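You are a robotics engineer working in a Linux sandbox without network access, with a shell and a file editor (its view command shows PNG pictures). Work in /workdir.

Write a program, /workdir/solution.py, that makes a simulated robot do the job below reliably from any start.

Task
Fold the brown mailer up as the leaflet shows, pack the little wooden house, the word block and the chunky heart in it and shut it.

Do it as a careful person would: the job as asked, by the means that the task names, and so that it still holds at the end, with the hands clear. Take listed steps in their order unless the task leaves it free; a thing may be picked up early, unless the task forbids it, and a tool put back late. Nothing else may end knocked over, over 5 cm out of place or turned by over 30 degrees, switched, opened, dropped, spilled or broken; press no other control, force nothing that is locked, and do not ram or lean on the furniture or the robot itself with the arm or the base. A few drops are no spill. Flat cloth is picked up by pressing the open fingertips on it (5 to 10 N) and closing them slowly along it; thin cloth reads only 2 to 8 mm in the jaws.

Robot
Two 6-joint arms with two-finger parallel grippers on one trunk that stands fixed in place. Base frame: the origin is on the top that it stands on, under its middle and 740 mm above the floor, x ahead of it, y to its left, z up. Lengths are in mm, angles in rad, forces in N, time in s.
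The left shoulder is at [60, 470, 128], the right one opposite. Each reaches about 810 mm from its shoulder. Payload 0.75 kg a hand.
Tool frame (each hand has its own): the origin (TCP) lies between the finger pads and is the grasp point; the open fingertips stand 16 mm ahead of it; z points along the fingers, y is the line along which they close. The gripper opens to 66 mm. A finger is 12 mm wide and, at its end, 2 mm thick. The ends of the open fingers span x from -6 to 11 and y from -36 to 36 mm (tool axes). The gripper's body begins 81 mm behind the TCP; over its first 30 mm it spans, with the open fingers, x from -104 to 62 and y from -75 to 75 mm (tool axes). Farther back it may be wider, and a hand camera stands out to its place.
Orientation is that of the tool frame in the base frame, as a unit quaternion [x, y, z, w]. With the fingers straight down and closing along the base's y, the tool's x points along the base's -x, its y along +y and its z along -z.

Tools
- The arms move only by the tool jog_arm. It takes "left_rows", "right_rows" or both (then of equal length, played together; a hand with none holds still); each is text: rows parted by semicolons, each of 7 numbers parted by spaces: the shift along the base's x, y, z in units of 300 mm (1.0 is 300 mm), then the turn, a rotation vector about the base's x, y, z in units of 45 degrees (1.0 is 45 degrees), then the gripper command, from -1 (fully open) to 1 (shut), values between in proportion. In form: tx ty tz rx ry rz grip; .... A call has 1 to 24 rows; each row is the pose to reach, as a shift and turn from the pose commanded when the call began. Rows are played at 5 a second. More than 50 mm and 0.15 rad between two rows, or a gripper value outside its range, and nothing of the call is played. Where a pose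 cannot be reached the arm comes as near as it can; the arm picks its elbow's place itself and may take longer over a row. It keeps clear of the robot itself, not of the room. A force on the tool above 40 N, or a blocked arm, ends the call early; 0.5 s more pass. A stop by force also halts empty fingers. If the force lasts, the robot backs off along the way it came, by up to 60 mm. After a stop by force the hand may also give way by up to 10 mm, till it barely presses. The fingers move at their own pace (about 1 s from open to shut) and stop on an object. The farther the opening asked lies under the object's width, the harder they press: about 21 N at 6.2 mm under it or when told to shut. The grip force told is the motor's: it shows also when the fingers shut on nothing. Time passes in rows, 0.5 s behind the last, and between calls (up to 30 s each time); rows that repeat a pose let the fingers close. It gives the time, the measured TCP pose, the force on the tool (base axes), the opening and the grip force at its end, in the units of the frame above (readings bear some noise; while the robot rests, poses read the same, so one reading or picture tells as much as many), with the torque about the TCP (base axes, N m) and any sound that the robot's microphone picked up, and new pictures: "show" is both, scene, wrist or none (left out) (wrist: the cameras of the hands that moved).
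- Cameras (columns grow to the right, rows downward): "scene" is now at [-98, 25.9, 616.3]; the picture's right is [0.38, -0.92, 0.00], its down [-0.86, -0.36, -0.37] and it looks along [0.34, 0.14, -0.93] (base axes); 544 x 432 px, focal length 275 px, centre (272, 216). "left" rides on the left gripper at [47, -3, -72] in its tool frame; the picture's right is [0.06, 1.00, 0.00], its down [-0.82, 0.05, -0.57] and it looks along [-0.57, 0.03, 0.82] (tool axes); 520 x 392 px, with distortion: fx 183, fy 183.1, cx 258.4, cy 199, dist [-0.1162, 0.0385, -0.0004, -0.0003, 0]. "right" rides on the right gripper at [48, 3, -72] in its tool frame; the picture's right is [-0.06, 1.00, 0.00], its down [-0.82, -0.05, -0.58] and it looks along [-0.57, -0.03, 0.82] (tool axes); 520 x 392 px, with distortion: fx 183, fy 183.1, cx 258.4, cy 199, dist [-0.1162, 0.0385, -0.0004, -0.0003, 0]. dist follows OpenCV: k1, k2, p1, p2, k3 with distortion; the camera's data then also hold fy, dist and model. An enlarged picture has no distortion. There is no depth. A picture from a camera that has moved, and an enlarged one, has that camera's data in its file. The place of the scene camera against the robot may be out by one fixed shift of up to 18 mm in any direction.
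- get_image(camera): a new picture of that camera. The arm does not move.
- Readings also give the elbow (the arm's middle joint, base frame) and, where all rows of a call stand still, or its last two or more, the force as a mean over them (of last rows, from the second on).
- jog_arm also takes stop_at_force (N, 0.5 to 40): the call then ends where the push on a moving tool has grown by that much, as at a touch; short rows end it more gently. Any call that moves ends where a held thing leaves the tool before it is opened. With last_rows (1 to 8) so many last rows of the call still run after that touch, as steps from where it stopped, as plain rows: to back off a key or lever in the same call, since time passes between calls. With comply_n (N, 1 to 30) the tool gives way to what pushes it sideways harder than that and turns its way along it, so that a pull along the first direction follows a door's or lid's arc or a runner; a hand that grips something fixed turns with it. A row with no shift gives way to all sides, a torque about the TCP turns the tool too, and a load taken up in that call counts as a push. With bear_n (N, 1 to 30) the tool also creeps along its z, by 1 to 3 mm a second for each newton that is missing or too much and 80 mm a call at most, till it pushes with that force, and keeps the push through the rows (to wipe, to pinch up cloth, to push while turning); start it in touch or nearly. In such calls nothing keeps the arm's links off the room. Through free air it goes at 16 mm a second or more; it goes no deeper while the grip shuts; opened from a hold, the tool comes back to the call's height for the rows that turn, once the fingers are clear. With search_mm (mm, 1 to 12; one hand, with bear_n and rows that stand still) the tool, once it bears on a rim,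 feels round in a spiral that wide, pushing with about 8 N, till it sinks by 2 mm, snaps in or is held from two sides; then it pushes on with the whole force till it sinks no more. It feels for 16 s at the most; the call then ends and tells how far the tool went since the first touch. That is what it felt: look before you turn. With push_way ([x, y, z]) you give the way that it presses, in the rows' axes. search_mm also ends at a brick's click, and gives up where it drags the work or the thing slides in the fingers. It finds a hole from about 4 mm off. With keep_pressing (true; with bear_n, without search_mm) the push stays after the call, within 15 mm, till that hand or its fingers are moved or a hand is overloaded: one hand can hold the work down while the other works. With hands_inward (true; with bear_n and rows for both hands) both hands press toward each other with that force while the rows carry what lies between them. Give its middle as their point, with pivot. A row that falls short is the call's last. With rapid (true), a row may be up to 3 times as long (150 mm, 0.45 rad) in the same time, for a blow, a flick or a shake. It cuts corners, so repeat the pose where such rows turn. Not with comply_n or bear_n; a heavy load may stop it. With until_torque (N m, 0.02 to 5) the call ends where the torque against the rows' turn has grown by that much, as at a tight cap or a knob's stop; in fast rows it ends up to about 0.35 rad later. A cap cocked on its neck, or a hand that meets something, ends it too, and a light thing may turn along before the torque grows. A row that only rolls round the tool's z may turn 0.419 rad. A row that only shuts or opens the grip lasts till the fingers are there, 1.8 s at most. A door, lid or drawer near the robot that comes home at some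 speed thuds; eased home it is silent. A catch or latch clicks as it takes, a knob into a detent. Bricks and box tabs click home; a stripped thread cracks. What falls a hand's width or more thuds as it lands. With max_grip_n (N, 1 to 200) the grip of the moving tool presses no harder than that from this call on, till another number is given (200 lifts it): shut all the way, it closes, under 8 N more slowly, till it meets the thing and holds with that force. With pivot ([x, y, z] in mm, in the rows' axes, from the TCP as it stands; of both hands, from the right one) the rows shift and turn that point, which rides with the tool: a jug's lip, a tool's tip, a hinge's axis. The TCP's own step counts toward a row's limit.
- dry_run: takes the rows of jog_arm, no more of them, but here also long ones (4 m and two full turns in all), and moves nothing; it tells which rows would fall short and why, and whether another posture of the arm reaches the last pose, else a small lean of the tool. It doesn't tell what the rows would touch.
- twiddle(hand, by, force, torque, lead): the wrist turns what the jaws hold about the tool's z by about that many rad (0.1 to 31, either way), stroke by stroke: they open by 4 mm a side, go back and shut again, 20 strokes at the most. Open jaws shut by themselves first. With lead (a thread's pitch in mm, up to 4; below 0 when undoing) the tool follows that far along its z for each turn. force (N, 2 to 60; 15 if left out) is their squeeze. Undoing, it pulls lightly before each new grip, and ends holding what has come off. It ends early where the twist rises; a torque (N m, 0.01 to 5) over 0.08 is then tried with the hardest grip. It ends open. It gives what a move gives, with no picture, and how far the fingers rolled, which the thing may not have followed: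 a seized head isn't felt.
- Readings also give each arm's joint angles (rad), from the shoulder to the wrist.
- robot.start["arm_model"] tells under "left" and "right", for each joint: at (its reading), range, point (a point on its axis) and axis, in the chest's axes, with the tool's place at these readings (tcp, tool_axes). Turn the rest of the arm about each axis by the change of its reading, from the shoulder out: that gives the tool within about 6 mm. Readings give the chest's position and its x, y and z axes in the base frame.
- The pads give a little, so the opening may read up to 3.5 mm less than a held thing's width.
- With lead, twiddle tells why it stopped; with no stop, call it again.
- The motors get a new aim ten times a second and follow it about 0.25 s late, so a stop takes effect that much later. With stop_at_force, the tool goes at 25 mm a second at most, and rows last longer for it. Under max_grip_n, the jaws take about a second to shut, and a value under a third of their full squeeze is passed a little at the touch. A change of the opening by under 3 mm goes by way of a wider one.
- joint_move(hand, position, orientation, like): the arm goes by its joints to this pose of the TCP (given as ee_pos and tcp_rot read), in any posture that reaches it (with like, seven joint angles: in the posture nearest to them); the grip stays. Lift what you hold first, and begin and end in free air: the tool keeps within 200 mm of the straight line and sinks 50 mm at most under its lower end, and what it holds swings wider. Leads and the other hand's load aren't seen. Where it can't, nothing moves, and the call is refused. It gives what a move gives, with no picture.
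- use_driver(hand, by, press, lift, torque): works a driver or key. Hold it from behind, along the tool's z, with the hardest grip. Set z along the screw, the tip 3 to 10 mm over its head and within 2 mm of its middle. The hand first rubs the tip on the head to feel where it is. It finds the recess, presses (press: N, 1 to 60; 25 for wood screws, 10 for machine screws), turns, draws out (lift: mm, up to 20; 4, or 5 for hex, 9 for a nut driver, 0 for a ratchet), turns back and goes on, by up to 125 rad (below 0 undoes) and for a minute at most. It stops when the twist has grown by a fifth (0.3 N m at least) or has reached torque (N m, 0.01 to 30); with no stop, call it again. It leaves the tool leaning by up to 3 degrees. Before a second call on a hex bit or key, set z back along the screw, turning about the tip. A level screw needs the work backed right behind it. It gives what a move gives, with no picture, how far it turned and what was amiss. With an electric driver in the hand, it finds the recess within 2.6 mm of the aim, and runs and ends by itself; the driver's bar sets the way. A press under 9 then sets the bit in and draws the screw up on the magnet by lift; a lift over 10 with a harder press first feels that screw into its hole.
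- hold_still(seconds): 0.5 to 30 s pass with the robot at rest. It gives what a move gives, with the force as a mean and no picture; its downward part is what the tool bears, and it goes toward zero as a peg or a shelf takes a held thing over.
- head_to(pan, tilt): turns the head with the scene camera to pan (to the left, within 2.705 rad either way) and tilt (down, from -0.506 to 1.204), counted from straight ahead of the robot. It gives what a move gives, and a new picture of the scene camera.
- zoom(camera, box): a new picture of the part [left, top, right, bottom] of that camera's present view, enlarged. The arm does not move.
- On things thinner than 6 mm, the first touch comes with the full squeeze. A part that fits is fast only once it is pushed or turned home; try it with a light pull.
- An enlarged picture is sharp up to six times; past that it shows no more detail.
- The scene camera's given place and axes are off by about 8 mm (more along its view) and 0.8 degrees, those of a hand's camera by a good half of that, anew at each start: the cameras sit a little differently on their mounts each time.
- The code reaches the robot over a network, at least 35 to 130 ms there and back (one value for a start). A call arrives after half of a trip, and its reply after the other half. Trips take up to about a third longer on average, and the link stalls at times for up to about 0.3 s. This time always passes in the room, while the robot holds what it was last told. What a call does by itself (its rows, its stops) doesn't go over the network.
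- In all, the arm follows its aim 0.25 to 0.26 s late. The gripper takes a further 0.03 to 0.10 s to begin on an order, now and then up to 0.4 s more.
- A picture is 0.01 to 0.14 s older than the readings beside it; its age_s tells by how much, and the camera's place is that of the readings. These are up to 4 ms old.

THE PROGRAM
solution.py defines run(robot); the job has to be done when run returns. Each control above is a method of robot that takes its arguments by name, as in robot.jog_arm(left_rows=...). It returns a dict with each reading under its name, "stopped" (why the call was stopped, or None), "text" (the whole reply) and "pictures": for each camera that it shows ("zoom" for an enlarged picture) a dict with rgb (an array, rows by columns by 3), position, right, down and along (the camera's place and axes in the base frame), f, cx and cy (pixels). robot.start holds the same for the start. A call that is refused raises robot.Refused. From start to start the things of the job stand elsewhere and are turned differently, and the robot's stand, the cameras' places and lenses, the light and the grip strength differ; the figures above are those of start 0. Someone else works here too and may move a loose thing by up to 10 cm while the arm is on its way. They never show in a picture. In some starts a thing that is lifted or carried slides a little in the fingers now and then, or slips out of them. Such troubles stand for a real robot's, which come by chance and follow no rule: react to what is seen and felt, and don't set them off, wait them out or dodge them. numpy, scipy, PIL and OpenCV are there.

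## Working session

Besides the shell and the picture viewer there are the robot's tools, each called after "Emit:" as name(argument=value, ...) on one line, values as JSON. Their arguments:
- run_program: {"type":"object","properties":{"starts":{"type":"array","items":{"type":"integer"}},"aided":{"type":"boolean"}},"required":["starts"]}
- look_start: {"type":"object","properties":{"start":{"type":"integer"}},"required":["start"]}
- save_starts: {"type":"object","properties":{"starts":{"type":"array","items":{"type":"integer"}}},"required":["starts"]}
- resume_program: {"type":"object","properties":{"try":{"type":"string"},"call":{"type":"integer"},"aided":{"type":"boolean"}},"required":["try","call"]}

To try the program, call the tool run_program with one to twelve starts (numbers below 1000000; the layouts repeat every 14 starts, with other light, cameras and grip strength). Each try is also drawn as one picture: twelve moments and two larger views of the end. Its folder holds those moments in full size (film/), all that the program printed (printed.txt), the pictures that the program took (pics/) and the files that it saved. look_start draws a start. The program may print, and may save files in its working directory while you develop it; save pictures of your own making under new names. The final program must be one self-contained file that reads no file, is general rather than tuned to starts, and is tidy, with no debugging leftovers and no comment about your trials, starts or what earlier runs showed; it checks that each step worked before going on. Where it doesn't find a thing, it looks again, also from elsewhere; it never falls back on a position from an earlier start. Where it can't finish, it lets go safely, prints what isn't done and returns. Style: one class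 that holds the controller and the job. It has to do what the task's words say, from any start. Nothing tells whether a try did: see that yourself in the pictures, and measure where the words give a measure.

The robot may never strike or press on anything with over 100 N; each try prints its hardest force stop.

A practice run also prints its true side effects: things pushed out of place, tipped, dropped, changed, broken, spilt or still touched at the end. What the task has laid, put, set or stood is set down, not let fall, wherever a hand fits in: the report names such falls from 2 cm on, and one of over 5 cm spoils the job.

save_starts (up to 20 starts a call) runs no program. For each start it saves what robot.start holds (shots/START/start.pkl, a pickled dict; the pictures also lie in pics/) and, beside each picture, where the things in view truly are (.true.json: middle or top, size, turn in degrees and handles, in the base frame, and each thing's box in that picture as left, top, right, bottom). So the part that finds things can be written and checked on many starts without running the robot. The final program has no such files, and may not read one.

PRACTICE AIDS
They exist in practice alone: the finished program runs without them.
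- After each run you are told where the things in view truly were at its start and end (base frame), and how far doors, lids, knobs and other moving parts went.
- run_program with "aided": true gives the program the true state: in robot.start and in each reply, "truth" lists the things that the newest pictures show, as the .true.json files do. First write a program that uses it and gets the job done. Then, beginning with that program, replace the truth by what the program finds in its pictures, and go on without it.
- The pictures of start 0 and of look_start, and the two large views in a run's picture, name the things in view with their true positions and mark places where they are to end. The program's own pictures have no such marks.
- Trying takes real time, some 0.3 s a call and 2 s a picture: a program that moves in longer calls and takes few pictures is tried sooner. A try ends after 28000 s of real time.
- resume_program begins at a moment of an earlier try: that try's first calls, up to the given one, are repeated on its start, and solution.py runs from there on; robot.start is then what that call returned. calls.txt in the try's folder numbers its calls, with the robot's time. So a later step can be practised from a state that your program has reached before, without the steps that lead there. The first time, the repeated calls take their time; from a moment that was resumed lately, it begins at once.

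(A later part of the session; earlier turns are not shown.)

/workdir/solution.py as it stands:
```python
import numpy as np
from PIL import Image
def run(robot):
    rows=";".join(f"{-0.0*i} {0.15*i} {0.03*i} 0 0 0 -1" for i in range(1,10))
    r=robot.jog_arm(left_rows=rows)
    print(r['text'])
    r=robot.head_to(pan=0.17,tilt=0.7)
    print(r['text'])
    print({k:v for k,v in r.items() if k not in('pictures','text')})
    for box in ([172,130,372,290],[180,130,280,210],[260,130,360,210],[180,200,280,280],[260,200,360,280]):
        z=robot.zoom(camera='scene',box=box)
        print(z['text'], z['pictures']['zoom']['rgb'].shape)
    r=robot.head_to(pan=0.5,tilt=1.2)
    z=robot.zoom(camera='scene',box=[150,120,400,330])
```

Emit:
run_program(starts=[10], aided=true)

```text
start 10: the program ran to its end; ended at 6 s after 9 calls; force stops 0; side effects: none; picture: runs/003_start10/film.png
truly, at the start (base frame, mm): brown mailer middle [109.0, 121.0, 2.0], turned -86.0 degrees; little wooden house middle [258.0, -273.0, 13.0], turned 176.0 degrees; brown mailer inside top [113.0, 122.0, 3.0], turned -86.0 degrees; word block middle [178.0, -276.0, 13.0], turned 87.0 degrees; chunky heart middle [338.0, -269.0, 13.0], turned 100.0 degrees; brown mailer right lid wing middle [276.0, 32.0, 2.0], turned to 0.0 degrees (shut 90.0, open 0.0); brown mailer right back ear middle [196.0, 16.0, 2.0], turned to 0.0 degrees (shut 90.0, open 0.0); brown mailer lid middle [269.0, 132.0, 2.0], turned to -0.0 degrees (shut 90.0, open 0.0); brown mailer tuck flap middle [345.0, 137.0, 2.0], turned to -0.0 degrees (shut 90.0, open 0.0); mailer leaflet middle [497.0, 102.0, 133.0], turned -86.0 degrees; brown mailer back wall middle [190.0, 127.0, 2.0],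 turned to -0.0 degrees (shut 90.0, open 0.0); brown mailer right wall top middle [119.0, -30.0, 2.0], turned to 0.0 degrees (shut 90.0, open 0.0); brown mailer right outer wall middle [117.0, 2.0, 2.0], turned to -0.0 degrees (shut 90.0, open 0.0); brown mailer right inner wall middle [121.0, -61.0, 2.0], turned to 0.0 degrees (shut 90.0, open 0.0); brown mailer left lid wing middle [263.0, 232.0, 2.0], turned to 0.0 degrees (shut 90.0, open 0.0); brown mailer right front ear middle [37.0, 6.0, 2.0], turned to -0.0 degrees (shut 90.0, open 0.0)
truly, at the end (base frame, mm): brown mailer middle [109.0, 121.0, 2.0], turned -86.0 degrees; little wooden house middle [258.0, -273.0, 13.0], turned 176.0 degrees; brown mailer inside top [113.0, 122.0, 3.0], turned -86.0 degrees; word block middle [178.0, -276.0, 13.0], turned 87.0 degrees; chunky heart middle [338.0, -269.0, 13.0], turned 100.0 degrees; order tray middle [258.0, -273.0, 8.0], turned 92.0 degrees; brown mailer left lid wing middle [263.0, 232.0, 2.0], turned to 0.0 degrees (shut 90.0, open 0.0); brown mailer left back ear middle [182.0, 237.0, 2.0], turned to 0.0 degrees (shut 90.0, open 0.0); brown mailer left inner wall middle [97.0, 304.0, 2.0], turned to 0.0 degrees (shut 90.0, open 0.0); brown mailer left wall top middle [99.0, 272.0, 2.0], turned to 0.0 degrees (shut 90.0, open 0.0); brown mailer left outer wall middle [102.0, 241.0, 2.0], turned to -0.0 degrees (shut 90.0, open 0.0); brown mailer lid middle [269.0, 132.0, 2.0], turned to -0.0 degrees (shut 90.0, open 0.0); brown mailer tuck flap middle [345.0, 137.0, 2.0], turned to -0.0 degrees (shut 90.0, open 0.0); brown mailer back wall middle [190.0, 127.0, 2.0], turned to -0.0 degrees (shut 90.0, open 0.0); mailer leaflet middle [497.0, 102.0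, 133.0], turned -86.0 degrees; brown mailer left front ear middle [23.0, 226.0, 2.0], turned to -0.0 degrees (shut 90.0, open 0.0)
truly, parts that move: brown mailer right lid wing turns from 90 (shut) to 0 (open) degrees: 0 at the start, 0 to 0 on the way, 0 at the end; brown mailer right back ear turns from 90 (shut) to 0 (open) degrees: 0 at the start, 0 to 0 on the way, 0 at the end; brown mailer lid turns from 90 (shut) to 0 (open) degrees: -0 at the start, -0 to -0 on the way, -0 at the end; brown mailer tuck flap turns from 90 (shut) to 0 (open) degrees: -0 at the start, -0 to -0 on the way, -0 at the end; brown mailer back wall turns from 90 (shut) to 0 (open) degrees: -0 at the start, -0 to -0 on the way, -0 at the end; brown mailer right wall top turns from 90 (shut) to 0 (open) degrees: 0 at the start, 0 to 0 on the way, 0 at the end; brown mailer right outer wall turns from 90 (shut) to 0 (open) degrees: -0 at the start, -0 to -0 on the way, -0 at the end; brown mailer right inner wall turns from 90 (shut) to 0 (open) degrees: 0 at the start, 0 to 0 on the way, 0 at the end
entre': [338.0, -269.0, 13.0], 'size': [50.0, 45.0, 16.0], 'yaw': 100.0, 'tilt': 0, 'foot_top_z': [5.0, 21.0]}, {'name': 'order tray', 'centre': [258.0, -273.0, 8.0], 'size': [150.0, 260.0, 16.0], 'yaw': 92.0, 'tilt': 0, 'foot_top_z': [0.0, 16.0]}, {'name': 'brown mailer left lid wing', 'centre': [263.0, 232.0, 2.0], 'handles': [[273.0, 252.0, 2.0]], 'moves': 'turns', 'axis': [1.0, 0.07, 0.0], 'pivot': [263.0, 211.0, 2.0], 'now': 0.0, 'shut_open': [90.0, 0.0]}, {'name': 'brown mailer left back ear', 'centre': [182.0, 237.0, 2.0], 'handles': [[177.0, 254.0, 2.0]], 'moves': 'turns', 'axis': [1.0, 0.07, 0.0], 'pivot': [185.0, 214.0, 2.0], 'now': 0.0, 'shut_open': [90.0, 0.0]}, {'name': 'brown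 mailer left inner wall', 'centre': [97.0, 304.0, 2.0], 'handles': [[96.0, 324.0, 2.0]], 'moves': 'turns', 'axis': [1.0, 0.07, 0.0], 'pivot': [99.0, 276.0, 2.0], 'now': 0.0, 'shut_open': [90.0, 0.0]}, {'name': 'brown mailer left wall top', 'centre': [99.0, 272.0, 2.0], 'moves': 'turns', 'axis': [1.0, 0.07, 0.0], 'pivot': [100.0, 269.0, 2.0], 'now': 0.0, 'shut_open': [90.0, 0.0]}, {'name': 'brown mailer left outer wall', 'centre': [102.0, 241.0, 2.0], 'moves': 'turns', 'axis': [1.0, 0.07, 0.0], 'pivot': [103.0, 212.0, 2.0], 'now': -0.0, 'shut_open': [90.0, 0.0]}, {'name': 'brown mailer lid', 'centre': [269.0, 132.0, 2.0], 'moves': 'turns', 'axis': [0.07, -1.0, 0.0], 'pivot': [219.0, 129.0, 2.0], 'now': -0.0, 'shut_open': [90.0, 0.0]}, {'name': 'brown mailer tuck flap', 'centre': [345.0, 137.0, 2.0], 'handles': [[362.0, 138.0, 2.0]], 'moves': 'turns', 'axis': [0.07, -1.0, 0.0], 'pivot': [320.0, 135.0, 2.0], 'now': -0.0, 'shut_open': [90.0, 0.0]}, {'name': 'brown mailer back wall', 'centre': [190.0, 127.0, 2.0], 'moves': 'turns', 'axis': [0.07, -1.0, 0.0], 'pivot': [162.0, 125.0, 2.0], 'now': -0.0, 'shut_open': [90.0, 0.0]}, {'name': 'mailer leaflet', 'centre': [497.0, 102.0, 133.0], 'size': [420.0, 193.0, 265.0], 'yaw': -86.0, 'tilt': 0, 'foot_top_z': [0.0, 265.0]}, {'name': 'brown mailer left front ear', 'centre': [23.0, 226.0, 2.0], 'handles': [[25.0, 244.0, 2.0]], 'moves': 'turns', 'axis': [1.0, 0.07, 0.0], 'pivot': [22.0, 203.0, 2.0], 'now': -0.0, 'shut_open': [90.0, 0.0]}]}
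2.70 times; it has an f, cx and cy of its own (432, 544, 3)
5.40 times; it has an f, cx and cy of its own (432, 544, 3)
5.40 times; it has an f, cx and cy of its own (432, 544, 3)
5.40 times; it has an f, cx and cy of its own (432, 544, 3)
5.40 times; it has an f, cx and cy of its own (432, 544, 3)
```

```bash
cd /workdir; ls runs/003_start10 runs/003_start10/*/; cat runs/003_start10/calls.txt; head -c 2500 runs/003_start10/printed.txt
```

```text
runs/003_start10:
calls.txt
film
film.png
pics
printed.txt
solution.py

runs/003_start10/film/:
00_0s.png
01_0s.png
02_4s.png
03_4s.png
04_4s.png
05_4s.png
06_6s.png
07_6s.png
08_6s.png
09_6s.png
10_6s.png
11_6s.png

runs/003_start10/pics/:
000_left.json
000_left.png
000_right.json
000_right.png
000_scene.json
000_scene.png
002_scene.json
002_scene.png
003_zoom.json
003_zoom.png
004_zoom.json
004_zoom.png
005_zoom.json
005_zoom.png
006_zoom.json
006_zoom.png
007_zoom.json
007_zoom.png
008_scene.json
008_scene.png
009_zoom.json
009_zoom.png
1 2.4 s jog_arm
2 3.7 s head_to
3 3.8 s zoom
4 3.9 s zoom
5 4.0 s zoom
6 4.1 s zoom
7 4.2 s zoom
8 5.6 s head_to
9 5.7 s zoom
clock: 2.4
left_ee_pos: [289.2, 393.8, 292.2]
left_tcp_rot: [0.002, 1.0, -0.003, -0.004]
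left_ft_force: [4.0, -1.7, 3.2]
left_wrist_torque: [-0.03, -0.17, 0.0]
left_width: 66.0
left_grip_force: 0.1
left_joint angles: [0.316, -0.363, 0.0, 1.724, 0.007, 1.785, 0.312]
left_elbow: [11.2, 486.6, 429.6]
right_ee_pos: [369.8, -423.2, 275.2]
right_tcp_rot: [-0.001, 1.0, -0.003, -0.003]
right_ft_force: [0.1, 0.3, -0.4]
right_wrist_torque: [0.03, 0.08, 0.01]
right_width: 66.1
right_grip_force: 0.1
right_joint angles: [0.154, -0.136, 0.0, 1.569, -0.005, 1.719, 0.15]
right_elbow: [79.9, -467.9, 431.3]
left joints allow a turn about the tool's z of: [3.316, -2.618]
chest position: [0.0, 0.0, 128.0]
chest axes: [[1.0, 0.0, 0.0], [0.0, 1.0, 0.0], [0.0, 0.0, 1.0]]
head pan, tilt: [-0.068, 0.995]
clock: 3.7
left_ee_pos: [289.1, 395.8, 292.3]
left_tcp_rot: [0.0, 1.0, -0.003, -0.004]
left_ft_force: [4.2, -2.2, 3.0]
left_wrist_torque: [-0.01, -0.15, 0.02]
left_width: 66.0
left_grip_force: 0.0
left_joint angles: [0.305, -0.363, 0.0, 1.724, 0.009, 1.787, 0.305]
left_elbow: [10.1, 485.3, 429.6]
right_ee_pos: [369.8, -423.2, 275.3]
right_tcp_rot: [-0.001, 1.0, -0.003, -0.003]
right_ft_force: [-0.4, -0.7, -0.2]
right_wrist_torque: [0.02, 0.03, 0.0]
right_width: 66.1
right_grip_force: 0.0
right_joint angles: [0.154, -0.136, 0.0, 1.567, -0.005, 1.719, 0.15]
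right_elbow: [79.9, -467.9, 431.3]
chest position: [0.0, 0.0, 128.0]
chest axes: [[1.0, 0.0, 0.0], [0.0, 1.0, 0.0], [0.0, 0.0, 1.0]]
head pan, tilt: [0.169, 0.698]
{'stopped': None, 'clock': 3.7, 'left_ee_pos': [289.1, 395.8, 292.3], 'left_tcp_rot': [0.0, 1.0, -0.003, -0.004], 'left_ft_force': [4.2, -2.2, 3.0], 'left_wrist_torque': [-0.01, -0.15, 0.02], 'left_width': 66.0, 'left_grip_force': 0.0, 'left_joint angles': [0.305, -0.363, 0.0, 1.724, 0.009, 1.787, 0.305], 'left_elbow': [10.1, 485.3, 429.6], 'right_ee_pos': [369.8, -423.2, 275.3], 'right_tcp_rot': [-0.001, 1.0, -0.003, -0.003], 'right_ft_force': [-0.4, -0.7, -0.2], 'right_wrist_torque': [0.02, 0.03, 0.0], 'right_width': 66.1, 'right_grip_force': 0.0, 'right_joint angles': [0.154, -0.136, 0.0, 1.567, -0.005, 1.719, 0.15], 'right_elbow': [79.9, -467.9, 431.3], 'chest position': [0.0, 0.0, 128.0], 'chest axes': [[1.0, 0.0, 0.0], [0.0, 1.0, 0.0], [0.0, 0.0, 1.0]], 'head pan, tilt': [0.169, 0.698], 'truth': [{'name': 'brown mailer', 'centre': [109.0, 121.0, 2.0], 'size': [181.0, 105.0, 3.0], 'yaw': -86.0, 'tilt': 0, 'foot_top_z': [0.0, 3.0]}, {'name': 'little wooden house', 
```

View /workdir/runs/003_start10/film.png

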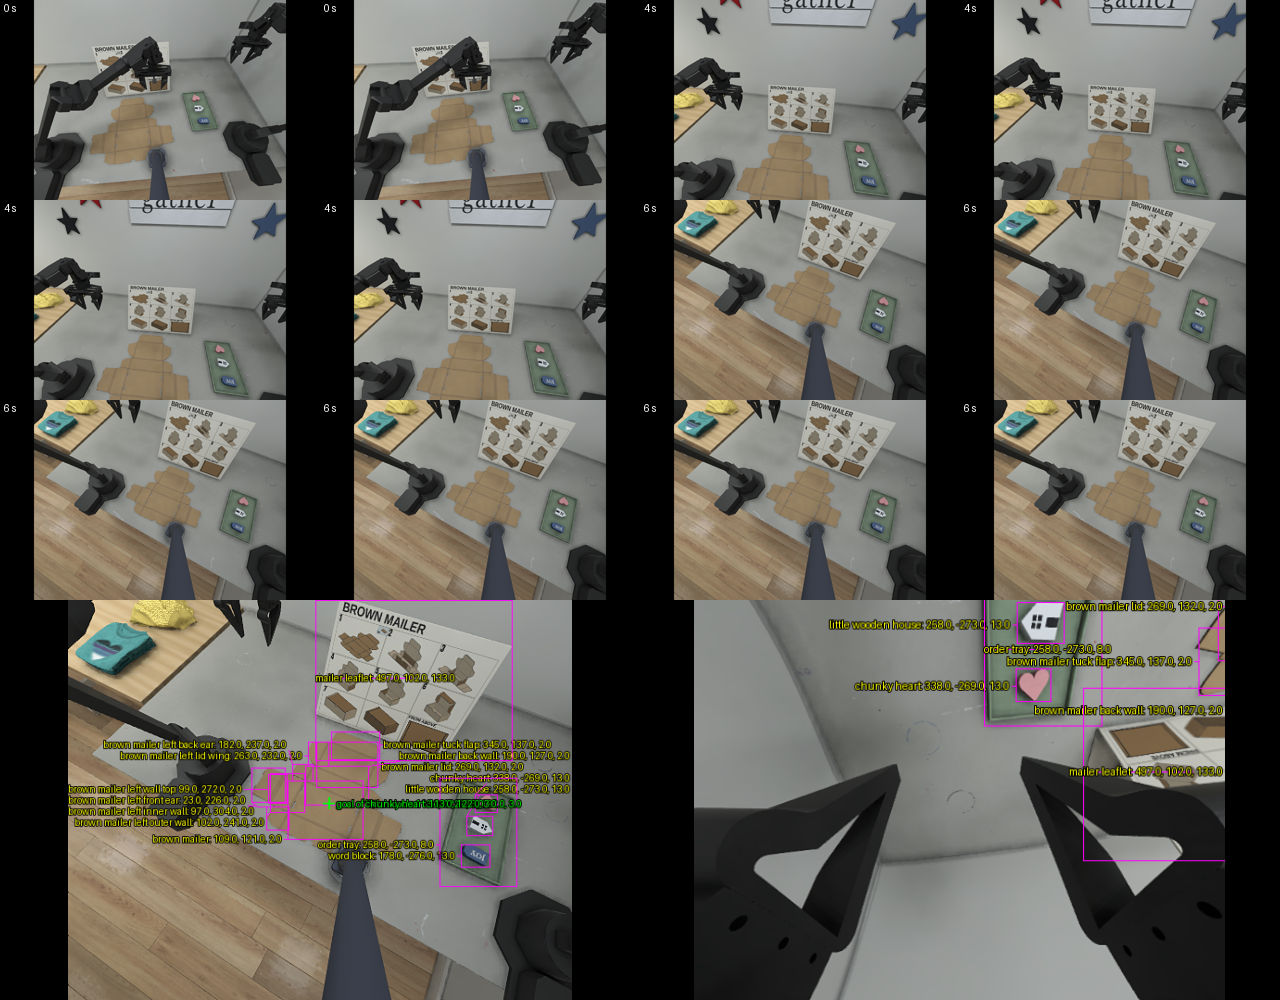

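```bash
cd /workdir; python3 -c "
from PIL import Image
W=Image.new('RGB',(544*2,432*2))
for j,i in enumerate([4,5,6,7]): W.paste(Image.open(f'runs/003_start10/pics/00{i}_zoom.png'),(544*(j%2),432*(j//2)))
W.resize((1632,1296),Image.LANCZOS).save('v/a.png')
"
```

```text
(no output)
```

View /workdir/v/a.png

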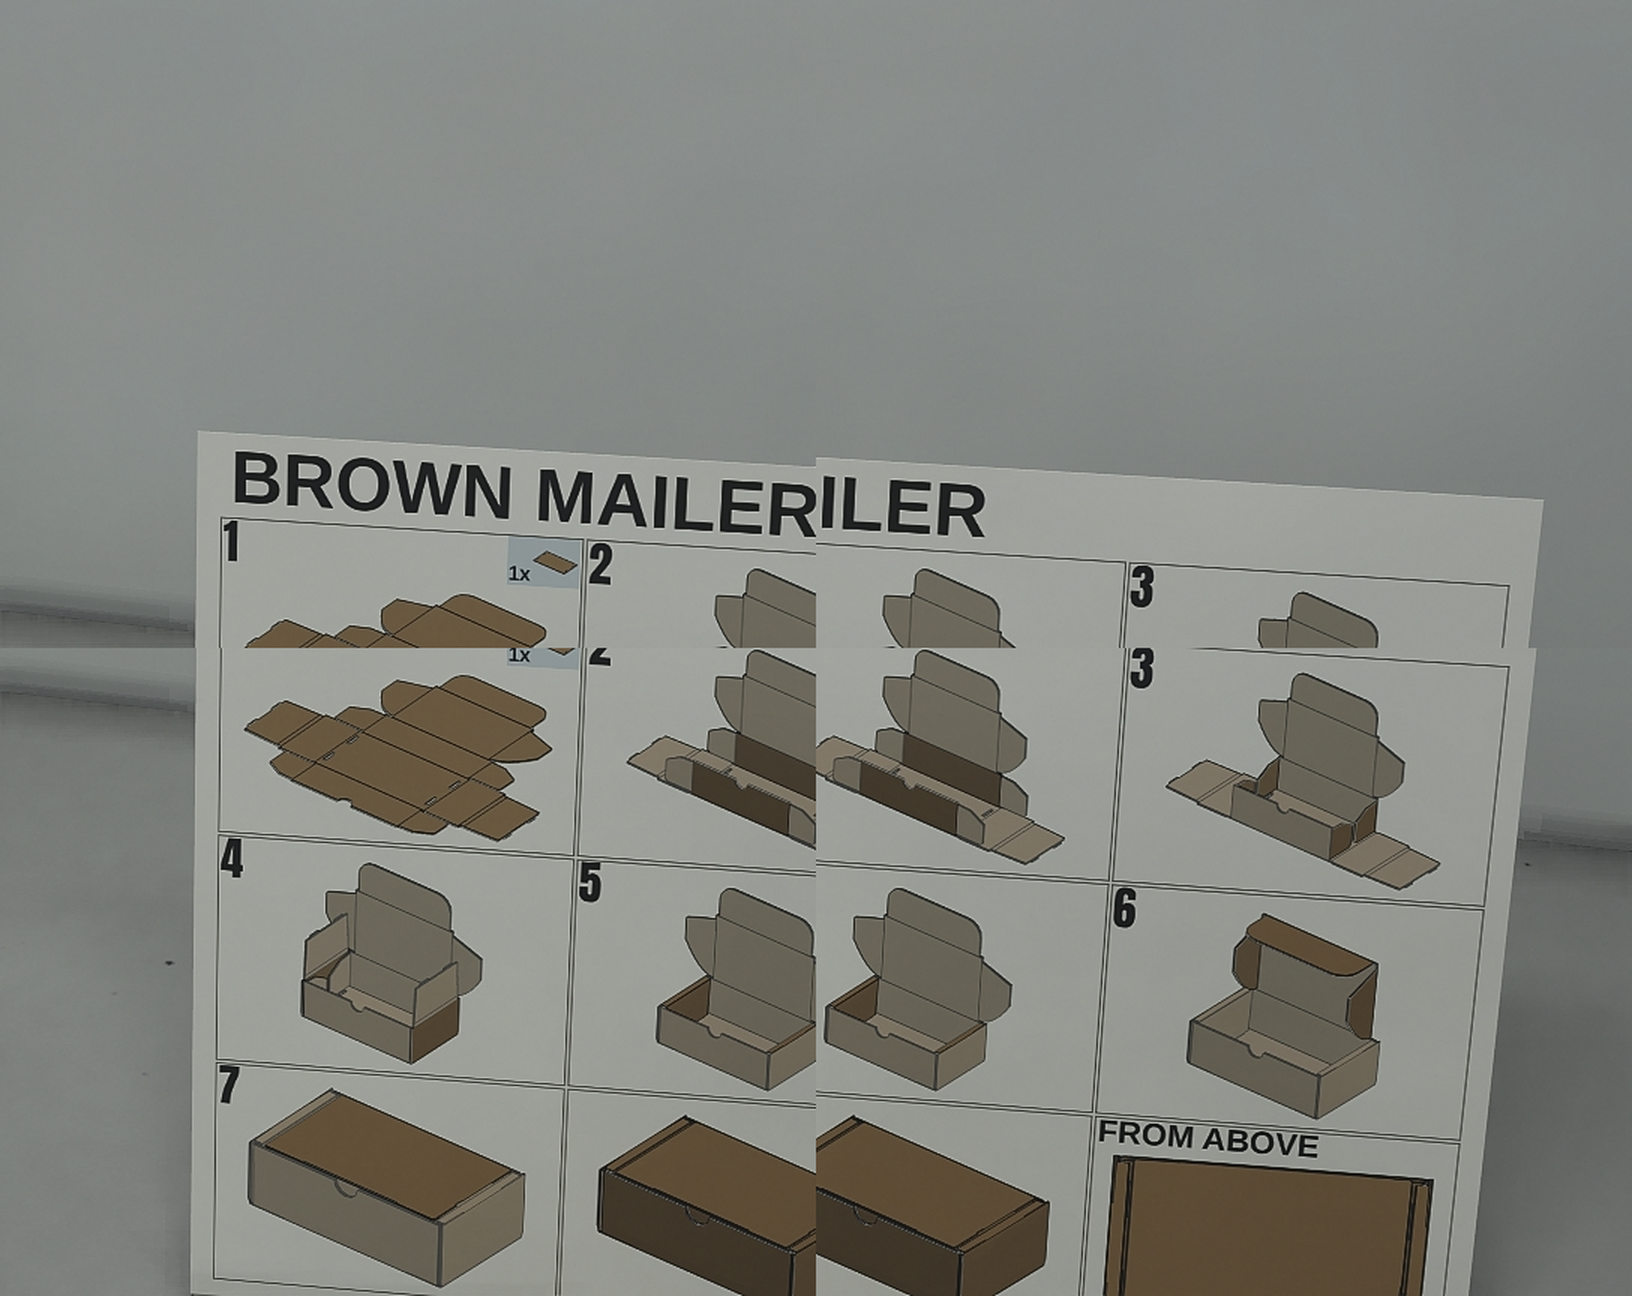

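View /workdir/runs/003_start10/pics/009_zoom.png

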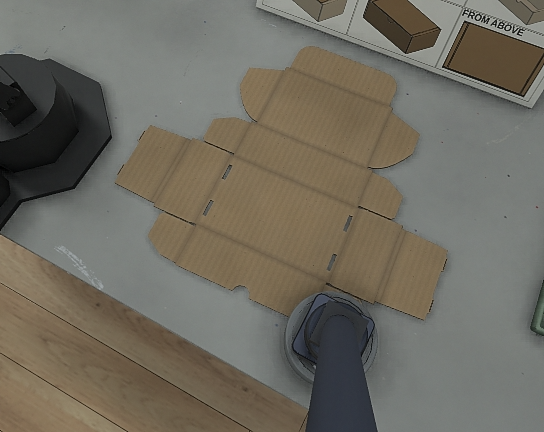

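```bash
cd /workdir; cat > base.py <<'EOF'
import numpy as np, cv2, json, math
from scipy.spatial.transform import Rotation as Rot
np.set_printoptions(precision=1, suppress=True, linewidth=200)
def A(*v): return np.array(v, float)
def unit(v): v=np.asarray(v,float); return v/np.linalg.norm(v)
def frame(z, y):
    z=unit(z); y=np.asarray(y,float); y=unit(y-z*(y@z)); return np.column_stack([np.cross(y,z),y,z])
class Bot:
    def __init__(s, robot):
        s.r=robot; s.last=robot.start; s.g={h:1-2*min(66,robot.start[h+'_width'])/66 for h in('left','right')}
        s.cmd={h:s.pose(h) for h in('left','right')}
    def pose(s,h): return np.array(s.last[h+'_ee_pos']), Rot.from_quat(s.last[h+'_tcp_rot']).as_matrix()
    def go(s, speed=30, turn=0.12, hold=0, log=True, **kw):
        """kw: left=[(p,R,g),...] absolute commanded waypoints"""
        paths={h:kw.pop(h) for h in('left','right') if h in kw}
        paths={h:(p if isinstance(p,list) else [p]) for h,p in paths.items()}
        cur={h:(s.cmd[h][0],s.cmd[h][1],s.g[h]) for h in paths}; rows={h:[] for h in paths}
        for k in range(max(len(p) for p in paths.values())):
            nxt={}
            for h,p in paths.items():
                w=p[min(k,len(p)-1)]; w=tuple(w)+(None,)*(3-len(w))
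                nxt[h]=tuple(c if x is None else x for x,c in zip(w,cur[h]))
            n=max(max(1,math.ceil(np.linalg.norm(nxt[h][0]-cur[h][0])/speed),math.ceil(Rot.from_matrix(nxt[h][1]@cur[h][1].T).magnitude()/turn)) for h in paths)
            for h in paths:
                rv=Rot.from_matrix(nxt[h][1]@cur[h][1].T).as_rotvec()
                for i in range(1,n+1):
                    t=i/n; rows[h].append((cur[h][0]+(nxt[h][0]-cur[h][0])*t,Rot.from_rotvec(rv*t).as_matrix()@cur[h][1],cur[h][2]+(nxt[h][2]-cur[h][2])*t))
            cur=nxt
        for h in rows: rows[h]+=[rows[h][-1]]*hold
        N=len(next(iter(rows.values())))
        for a in range(0,N,24):
            args={}
            for h in rows:
                p0,R0=s.cmd[h]
                args[h+'_rows']=';'.join(' '.join(f'{v:.5f}' for v in [*((p-p0)/300),*(Rot.from_matrix(R@R0.T).as_rotvec()/(np.pi/4)),np.clip(g,-1,1)]) for p,R,g in rows[h][a:a+24])
            k2=dict(kw)
            if a+24<N: k2.pop('show',None)
            s.last=s.r.jog_arm(**args,**k2)
            for h in rows:
                p,R,g=rows[h][a:a+24][-1]; s.cmd[h]=(p,R); s.g[h]=g
            if s.last['stopped']:
                print('STOPPED',s.last['stopped'])
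                for h in rows: s.cmd[h]=s.pose(h)
                break
        if log:
            for h in rows:
                p,R=s.pose(h)
                print(f"t{s.last['clock']:.0f} {h[0]} p{p} err{p-s.cmd[h][0]} rerr{np.degrees(Rot.from_matrix(R@s.cmd[h][1].T).as_rotvec())} F{np.array(s.last[h+'_ft_force'])} w{s.last[h+'_width']}")
        return s.last
    def look_at(s,p):
        pan=math.atan2(p[1],p[0]+110); tilt=min(1.2,math.atan2(620-p[2],math.hypot(p[0]+95,p[1])))
        s.scene=s.r.head_to(pan=pan,tilt=tilt)['pictures']['scene']
    def zoom(s,p,half=80,cam='scene',pic=None):
        pic=pic or s.scene; d=np.asarray(p)-pic['position']; z=d@pic['along']
        u=pic['cx']+pic['f']*(d@pic['right'])/z; v=pic['cy']+pic['f']*(d@pic['down'])/z; w=pic['f']*half/z
        H,W=pic['rgb'].shape[:2]; hh=w*H/W
        u=np.clip(u,w,W-w); v=np.clip(v,hh,H-hh)
        return s.r.zoom(camera=cam,box=[int(u-w),int(v-hh),int(u+w),int(v+hh)])
DOWN=frame([0,0,-1],[0,1,0])
EOF
cat > e.py <<'EOF'
def run(robot):
    b=Bot(robot)
    b.look_at(A(250,0,250))
    # fingers horizontal toward each other, closing along x (seen from above)
    L=frame([0,-1,0],[1,0,0]); R=frame([0,1,0],[-1,0,0])
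    b.go(left=(A(250,60,250),L),right=(A(250,-60,250),R),hold=3,show='both')
    print(b.last['text'])
    b.zoom(A(250,110,250),110); b.zoom(A(250,-110,250),110)
    b.go(left=(None,None,1),right=(None,None,1),hold=6,show='both')
    b.zoom(A(250,110,250),110); b.zoom(A(250,-110,250),110)
    L=frame([0,-1,0],[0.55,0,-0.83]); R=frame([0,1,0],[-0.55,0,0.83])
    L=frame([0,-1,0],[0.68,0,-0.73]); R=frame([0,1,0],[-0.68,0,0.73])
    b.go(left=(None,L,-1),right=(None,R,-1),hold=6,show='both')
    b.zoom(A(250,110,250),110); b.zoom(A(250,-110,250),110)
    L=frame([0,-1,0],[0.73,0,0.68]); R=frame([0,1,0],[-0.73,0,-0.68])
    b.go(left=(None,L,-1),right=(None,R,-1),hold=6,show='both')
    b.zoom(A(250,110,250),110); b.zoom(A(250,-110,250),110)
    b.go(left=(None,None,1),right=(None,None,1),hold=6,show='both')
    b.zoom(A(250,110,250),110); b.zoom(A(250,-110,250),110)
    b.go(left=(A(300,300,250),DOWN,-1),right=(A(150,-150,120),frame([-0.5,0.5,-0.2],[-1,-1,0]),-1),hold=3,show='both')
EOF
cat base.py e.py > solution.py
cat > mont.py <<'EOF'
import sys,glob
from PIL import Image,ImageDraw
out=sys.argv[1]; cols=int(sys.argv[2]); fs=sys.argv[3:]
ims=[Image.open(f).convert('RGB') for f in fs]
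w=max(i.width for i in ims); h=max(i.height for i in ims)
W=Image.new('RGB',(w*cols,h*((len(ims)+cols-1)//cols)))
for j,(f,im) in enumerate(zip(fs,ims)):
    ImageDraw.Draw(im).text((3,3),f.split('/')[-1],fill=(255,255,0))
    W.paste(im,(w*(j%cols),h*(j//cols)))
if W.width>1640: W=W.resize((1640,W.height*1640//W.width),Image.LANCZOS)
W.save(out)
EOF
```

```text
(no output)
```

Emit:
run_program(starts=[0])

```text
start 0: the program ran to its end; ended at 26 s after 18 calls; force stops 0; side effects: none; picture: runs/004_start0/film.png
truly, at the start (base frame, mm): brown mailer middle [147.0, -43.0, 2.0], turned 81.0 degrees; little wooden house middle [105.0, 301.0, 13.0], turned 0.0 degrees; brown mailer inside top [143.0, -43.0, 3.0], turned 81.0 degrees; word block middle [185.0, 310.0, 13.0], turned -89.0 degrees; chunky heart middle [25.0, 293.0, 13.0], turned -76.0 degrees; order tray middle [105.0, 301.0, 8.0], turned -84.0 degrees; brown mailer left front ear middle [208.0, -165.0, 2.0], turned to -0.0 degrees (shut 90.0, open 0.0); brown mailer left inner wall middle [118.0, -224.0, 2.0], turned to 0.0 degrees (shut 90.0, open 0.0); brown mailer left wall top middle [123.0, -193.0, 2.0], turned to 0.0 degrees (shut 90.0, open 0.0)
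truly, at the end (base frame, mm): brown mailer middle [147.0, -43.0, 2.0], turned 81.0 degrees; little wooden house middle [105.0, 301.0, 13.0], turned 0.0 degrees; brown mailer inside top [143.0, -43.0, 3.0], turned 81.0 degrees; word block middle [185.0, 310.0, 13.0], turned -89.0 degrees; chunky heart middle [25.0, 293.0, 13.0], turned -76.0 degrees; brown mailer left outer wall middle [128.0, -161.0, 2.0], turned to -0.0 degrees (shut 90.0, open 0.0); brown mailer left wall top middle [123.0, -193.0, 2.0], turned to 0.0 degrees (shut 90.0, open 0.0); brown mailer left front ear middle [208.0, -165.0, 2.0], turned to -0.0 degrees (shut 90.0, open 0.0); brown mailer left inner wall middle [118.0, -224.0, 2.0], turned to 0.0 degrees (shut 90.0, open 0.0); brown mailer left back ear middle [51.0, -139.0, 2.0], turned to 0.0 degrees (shut 90.0, open 0.0); brown mailer front wall middle [227.0, -56.0, 2.0], turned to 0.0 degrees (shut 90.0, open 0.0); brown mailer back wall middle [67.0, -30.0, 2.0], turned to -0.0 degrees (shut 90.0, open 0.0); brown mailer left lid wing middle [-28.0, -117.0, 2.0], turned to 0.0 degrees (shut 90.0, open 0.0); brown mailer lid middle [-11.0, -18.0, 2.0], turned to -0.0 degrees (shut 90.0, open 0.0); brown mailer right front ear middle [243.0, 53.0, 2.0], turned to -0.0 degrees (shut 90.0, open 0.0); brown mailer right outer wall middle [166.0, 75.0, 2.0], turned to -0.0 degrees (shut 90.0, open 0.0)
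truly, parts that move: brown mailer left front ear turns from 90 (shut) to 0 (open) degrees: -0 at the start, -0 to -0 on the way, -0 at the end; brown mailer left inner wall turns from 90 (shut) to 0 (open) degrees: 0 at the start, 0 to 0 on the way, 0 at the end; brown mailer left wall top turns from 90 (shut) to 0 (open) degrees: 0 at the start, 0 to 0 on the way, 0 at the end; brown mailer front wall turns from 90 (shut) to 0 (open) degrees: 0 at the start, 0 to 0 on the way, 0 at the end; brown mailer right front ear turns from 90 (shut) to 0 (open) degrees: -0 at the start, -0 to -0 on the way, -0 at the end; brown mailer right outer wall turns from 90 (shut) to 0 (open) degrees: -0 at the start, -0 to -0 on the way, -0 at the end; brown mailer right wall top turns from 90 (shut) to 0 (open) degrees: 0 at the start, 0 to 0 on the way, 0 at the end; brown mailer right inner wall turns from 90 (shut) to 0 (open) degrees: 0 at the start, 0 to 0 on the way, 0 at the end
t6 l p[248.8  62.3 248.4] err[-1.2  2.3 -1.6] rerr[0.1 0.6 0.2] F[-3.   3.7  0.7] w66.2
t6 r p[249.9 -64.  247.1] err[-0.1 -4.  -2.9] rerr[-0.2  0.7 -0.5] F[-3.  -4.4  0.3] w66.0
clock: 6.1
left_ee_pos: [248.8, 62.3, 248.4]
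left_tcp_rot: [0.497, 0.504, -0.501, 0.498]
left_ft_force: [-3.0, 3.7, 0.7]
left_mean force: [-3.42, 3.69, 0.38]
left_wrist_torque: [0.13, -0.03, 0.05]
left_width: 66.2
left_grip_force: 0.1
left_joint angles: [0.834, -0.058, 0.0, 2.281, 2.162, 0.939, -2.412]
left_elbow: [89.3, 438.8, 429.2]
right_ee_pos: [249.9, -64.0, 247.1]
right_tcp_rot: [-0.496, 0.506, 0.5, 0.498]
right_ft_force: [-3.0, -4.4, 0.3]
right_mean force: [-3.54, -3.53, 0.44]
right_wrist_torque: [-0.17, 0.01, -0.09]
right_width: 66.0
right_grip_force: 0.2
right_joint angles: [0.831, -0.058, 0.0, 2.286, 2.164, 0.939, -2.416]
right_elbow: [89.6, -438.4, 430.1]
left joints allow a turn about the tool's z of: [0.524, -5.411]
right joints allow a turn about the tool's z of: [5.411, -0.524]
chest position: [0.1, 0.0, 127.8]
chest axes: [[1.0, 0.0, 0.0], [0.0, 1.0, 0.0], [0.0, 0.0, 1.0]]
head pan, tilt: [-0.002, 0.82]
t9 l p[248.3  61.1 249.9] err[-1.7  1.1 -0.1] rerr[-0.3  0.6  0.1] F[-1.8  1.4  0.7] w0.0
t9 r p[249.4 -62.4 248.4] err[-0.6 -2.4 -1.6] rerr[-0.1  0.6 -0.2] F[-1.7 -3.4  0.2] w0.0
t13 l p[250.   60.3 249.5] err[ 0.   0.3 -0.5] rerr[-0.1  0.1  0.7] F[0.9 0.  0.4] w65.6
t13 r p[250.  -60.9 248.1] err[ 0.  -0.9 -1.9] rerr[-0.3  0.4 -0.6] F[-1.7 -3.3 -1.1] w66.0
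t16 l p[248.4  61.5 249. ] err[-1.6  1.5 -1. ] rerr[ 0.9  4.3 -1.1] F[-2.9  2.3 -0.4] w65.6
t16 r p[248.3 -60.7 248. ] err[-1.7 -0.7 -2. ] rerr[-0.5  5.4  1. ] F[-4.8 -3.3 -1.2] w66.0
t19 l p[248.7  60.9 250.4] err[-1.3  0.9  0.4] rerr[ 0.9  3.9 -1.3] F[-3.1  3.2  0.1] w0.0
t19 r p[249.8 -60.7 249.4] err[-0.2 -0.7 -0.6] rerr[-0.4  5.1  0.8] F[-1.5 -2.3  0.9] w0.2
t26 l p[299.4 300.6 254.5] err[-0.6  0.6  4.5] rerr[-0.2 -0.6  3. ] F[-3.6  2.7 -3.4] w65.7
t26 r p[ 150.4 -149.5  124.3] err[0.4 0.5 4.3] rerr[-2.6  3.6 -1.2] F[-0.8 -0.4  2. ] w66.2
```

```bash
cd /workdir; ls runs/004_start0/pics/*.png; python3 mont.py v/a.png 3 $(ls runs/004_start0/pics/*zoom.png | head -6);  python3 mont.py v/b.png 3 $(ls runs/004_start0/pics/*zoom.png | tail -4) $(ls runs/004_start0/pics/*right.png | tail -1) $(ls runs/004_start0/pics/*scene.png | tail -1)
```

```text
runs/004_start0/pics/000_left.png
runs/004_start0/pics/000_right.png
runs/004_start0/pics/000_scene.png
runs/004_start0/pics/001_scene.png
runs/004_start0/pics/002_left.png
runs/004_start0/pics/002_right.png
runs/004_start0/pics/002_scene.png
runs/004_start0/pics/003_zoom.png
runs/004_start0/pics/004_zoom.png
runs/004_start0/pics/005_left.png
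runs/004_start0/pics/005_right.png
runs/004_start0/pics/005_scene.png
runs/004_start0/pics/006_zoom.png
runs/004_start0/pics/007_zoom.png
runs/004_start0/pics/008_left.png
runs/004_start0/pics/008_right.png
runs/004_start0/pics/008_scene.png
runs/004_start0/pics/009_zoom.png
runs/004_start0/pics/010_zoom.png
runs/004_start0/pics/011_left.png
runs/004_start0/pics/011_right.png
runs/004_start0/pics/011_scene.png
runs/004_start0/pics/012_zoom.png
runs/004_start0/pics/013_zoom.png
runs/004_start0/pics/014_left.png
runs/004_start0/pics/014_right.png
runs/004_start0/pics/014_scene.png
runs/004_start0/pics/015_zoom.png
runs/004_start0/pics/016_zoom.png
runs/004_start0/pics/019_left.png
runs/004_start0/pics/019_right.png
runs/004_start0/pics/019_scene.png
```

View /workdir/v/a.png

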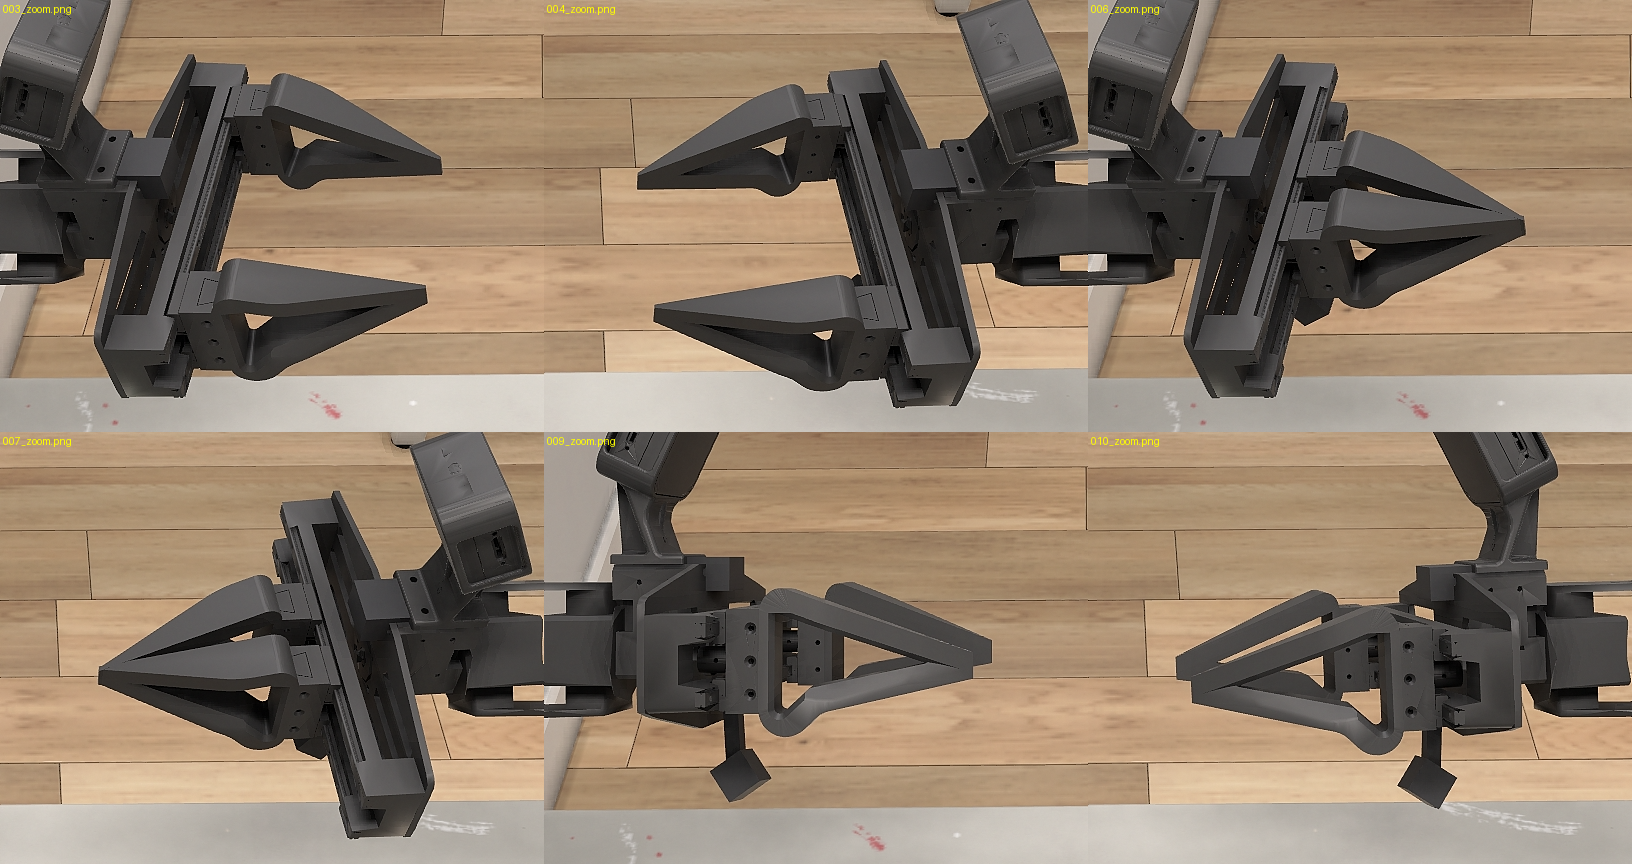

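View /workdir/v/b.png

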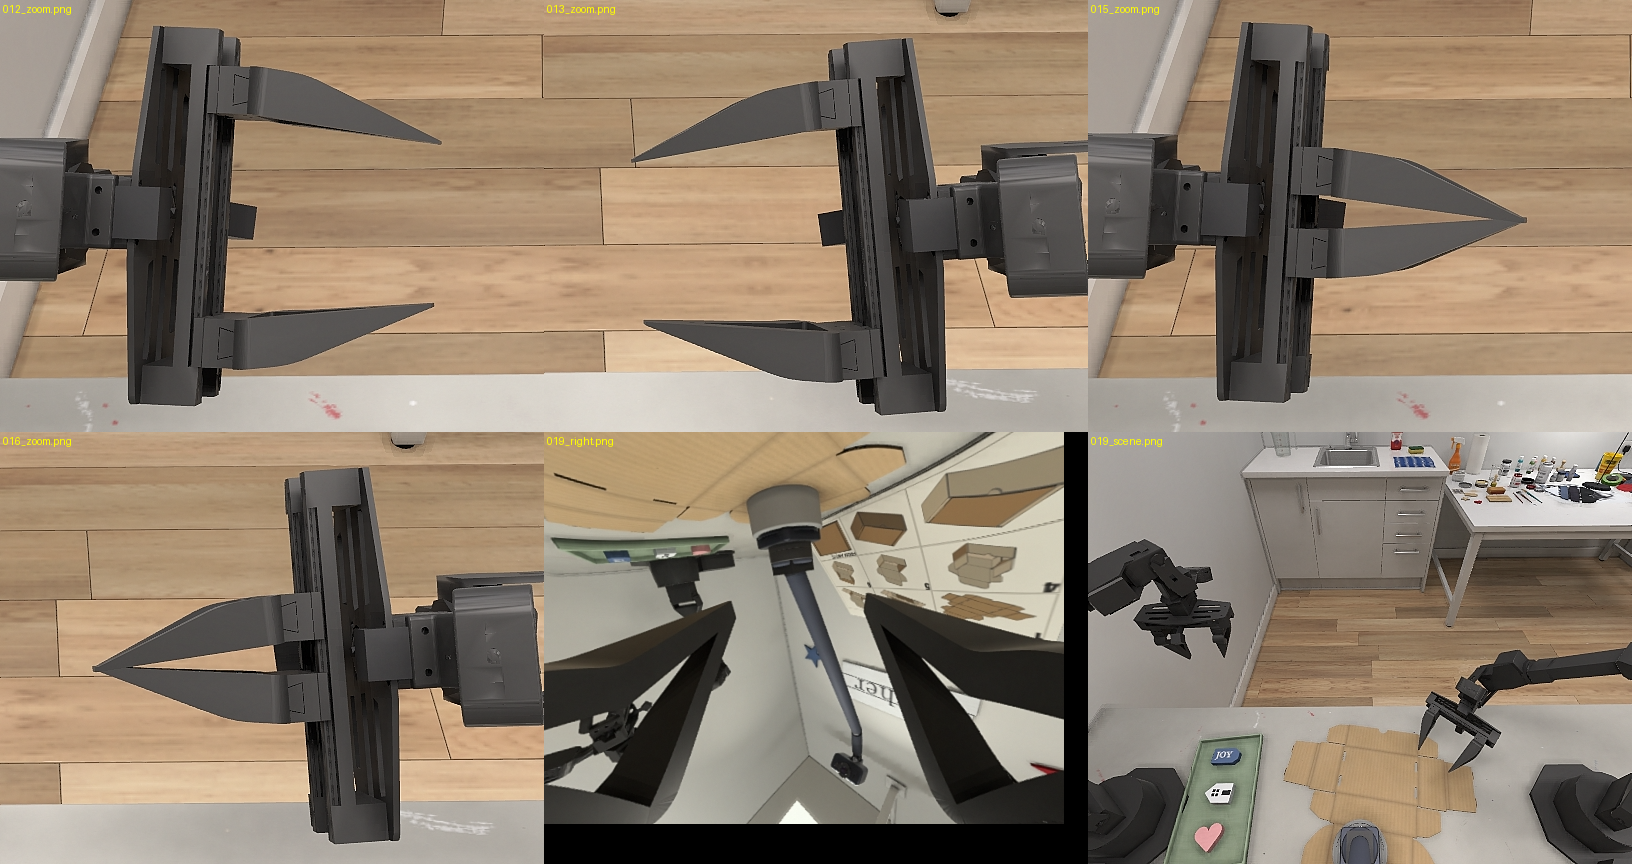

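```bash
cd /workdir
cat >> base.py <<'EOF'
def rz(a): return Rot.from_rotvec([0,0,a]).as_matrix()
def truth(rep): return {t['name'].replace('brown mailer ','') :t for t in rep.get('truth',[])}
class M:
    def __init__(s,rep):
        t=truth(rep)['brown mailer']; s.c=A(t['centre'][0],t['centre'][1],0); s.R=rz(np.radians(t['yaw']))
    def p(s,*v): return s.c+s.R@A(*v)
    def d(s,*v): return s.R@A(*v)
def ang(rep,tag=''):
    t=truth(rep); m=t.get('brown mailer',{})
    print('  ',tag,m.get('centre'),m.get('yaw'),m.get('tilt'),{''.join(w[0] for w in k.split()):v['now'] for k,v in t.items() if 'now' in v and abs(v['now'])>0.9})
def tcp(tip,R,y=0): return tip-R@A(0,y,16)
EOF
cat > e.py <<'EOF'
def run(robot):
    b=Bot(robot); m=M(robot.start)
    b.look_at(m.c)
    for p in ([0,0,100],[30,0,100],[60,0,30],[-40,0,300]):
        d=(A(*p)-b.cmd['right'][0])/300
        print(p,robot.dry_run(right_rows=f"{d[0]} {d[1]} {d[2]} 0 0 0 -1")['text'])
    RL=frame(m.d(-0.3,0,-1),m.d(0,-1,0))
    if RL[:,0]@m.d(1,0,0)<0: RL=frame(m.d(-0.3,0,-1),m.d(0,1,0))
    th=np.radians(40)
    RR=frame(m.d(np.cos(th),0,-np.sin(th)),m.d(0,0,-1))
    print(RL,RR)
    b.go(left=(tcp(m.p(30,0,40),RL),RL,1),right=(tcp(m.p(-235,0,40),RR,33),RR,-1),hold=3,show='both')
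    for z in (15,8,4,0,-4,-8,-12):
        b.go(left=(tcp(m.p(30,0,z),RL),),right=(tcp(m.p(-235,0,max(z,-4)),RR,33),),hold=2)
    b.go(right=(None,),show='both')
    ang(b.zoom(m.p(-200,0,0),70))
    for x in (-220,-210,-200,-190,-180,-170):
        b.go(right=(tcp(m.p(x,0,-4),RR,33),),hold=2,speed=5,show='wrist')
        ang(b.zoom(m.p(-200,0,0),70))
EOF
cat base.py e.py > solution.py
```

```text
(no output)
```

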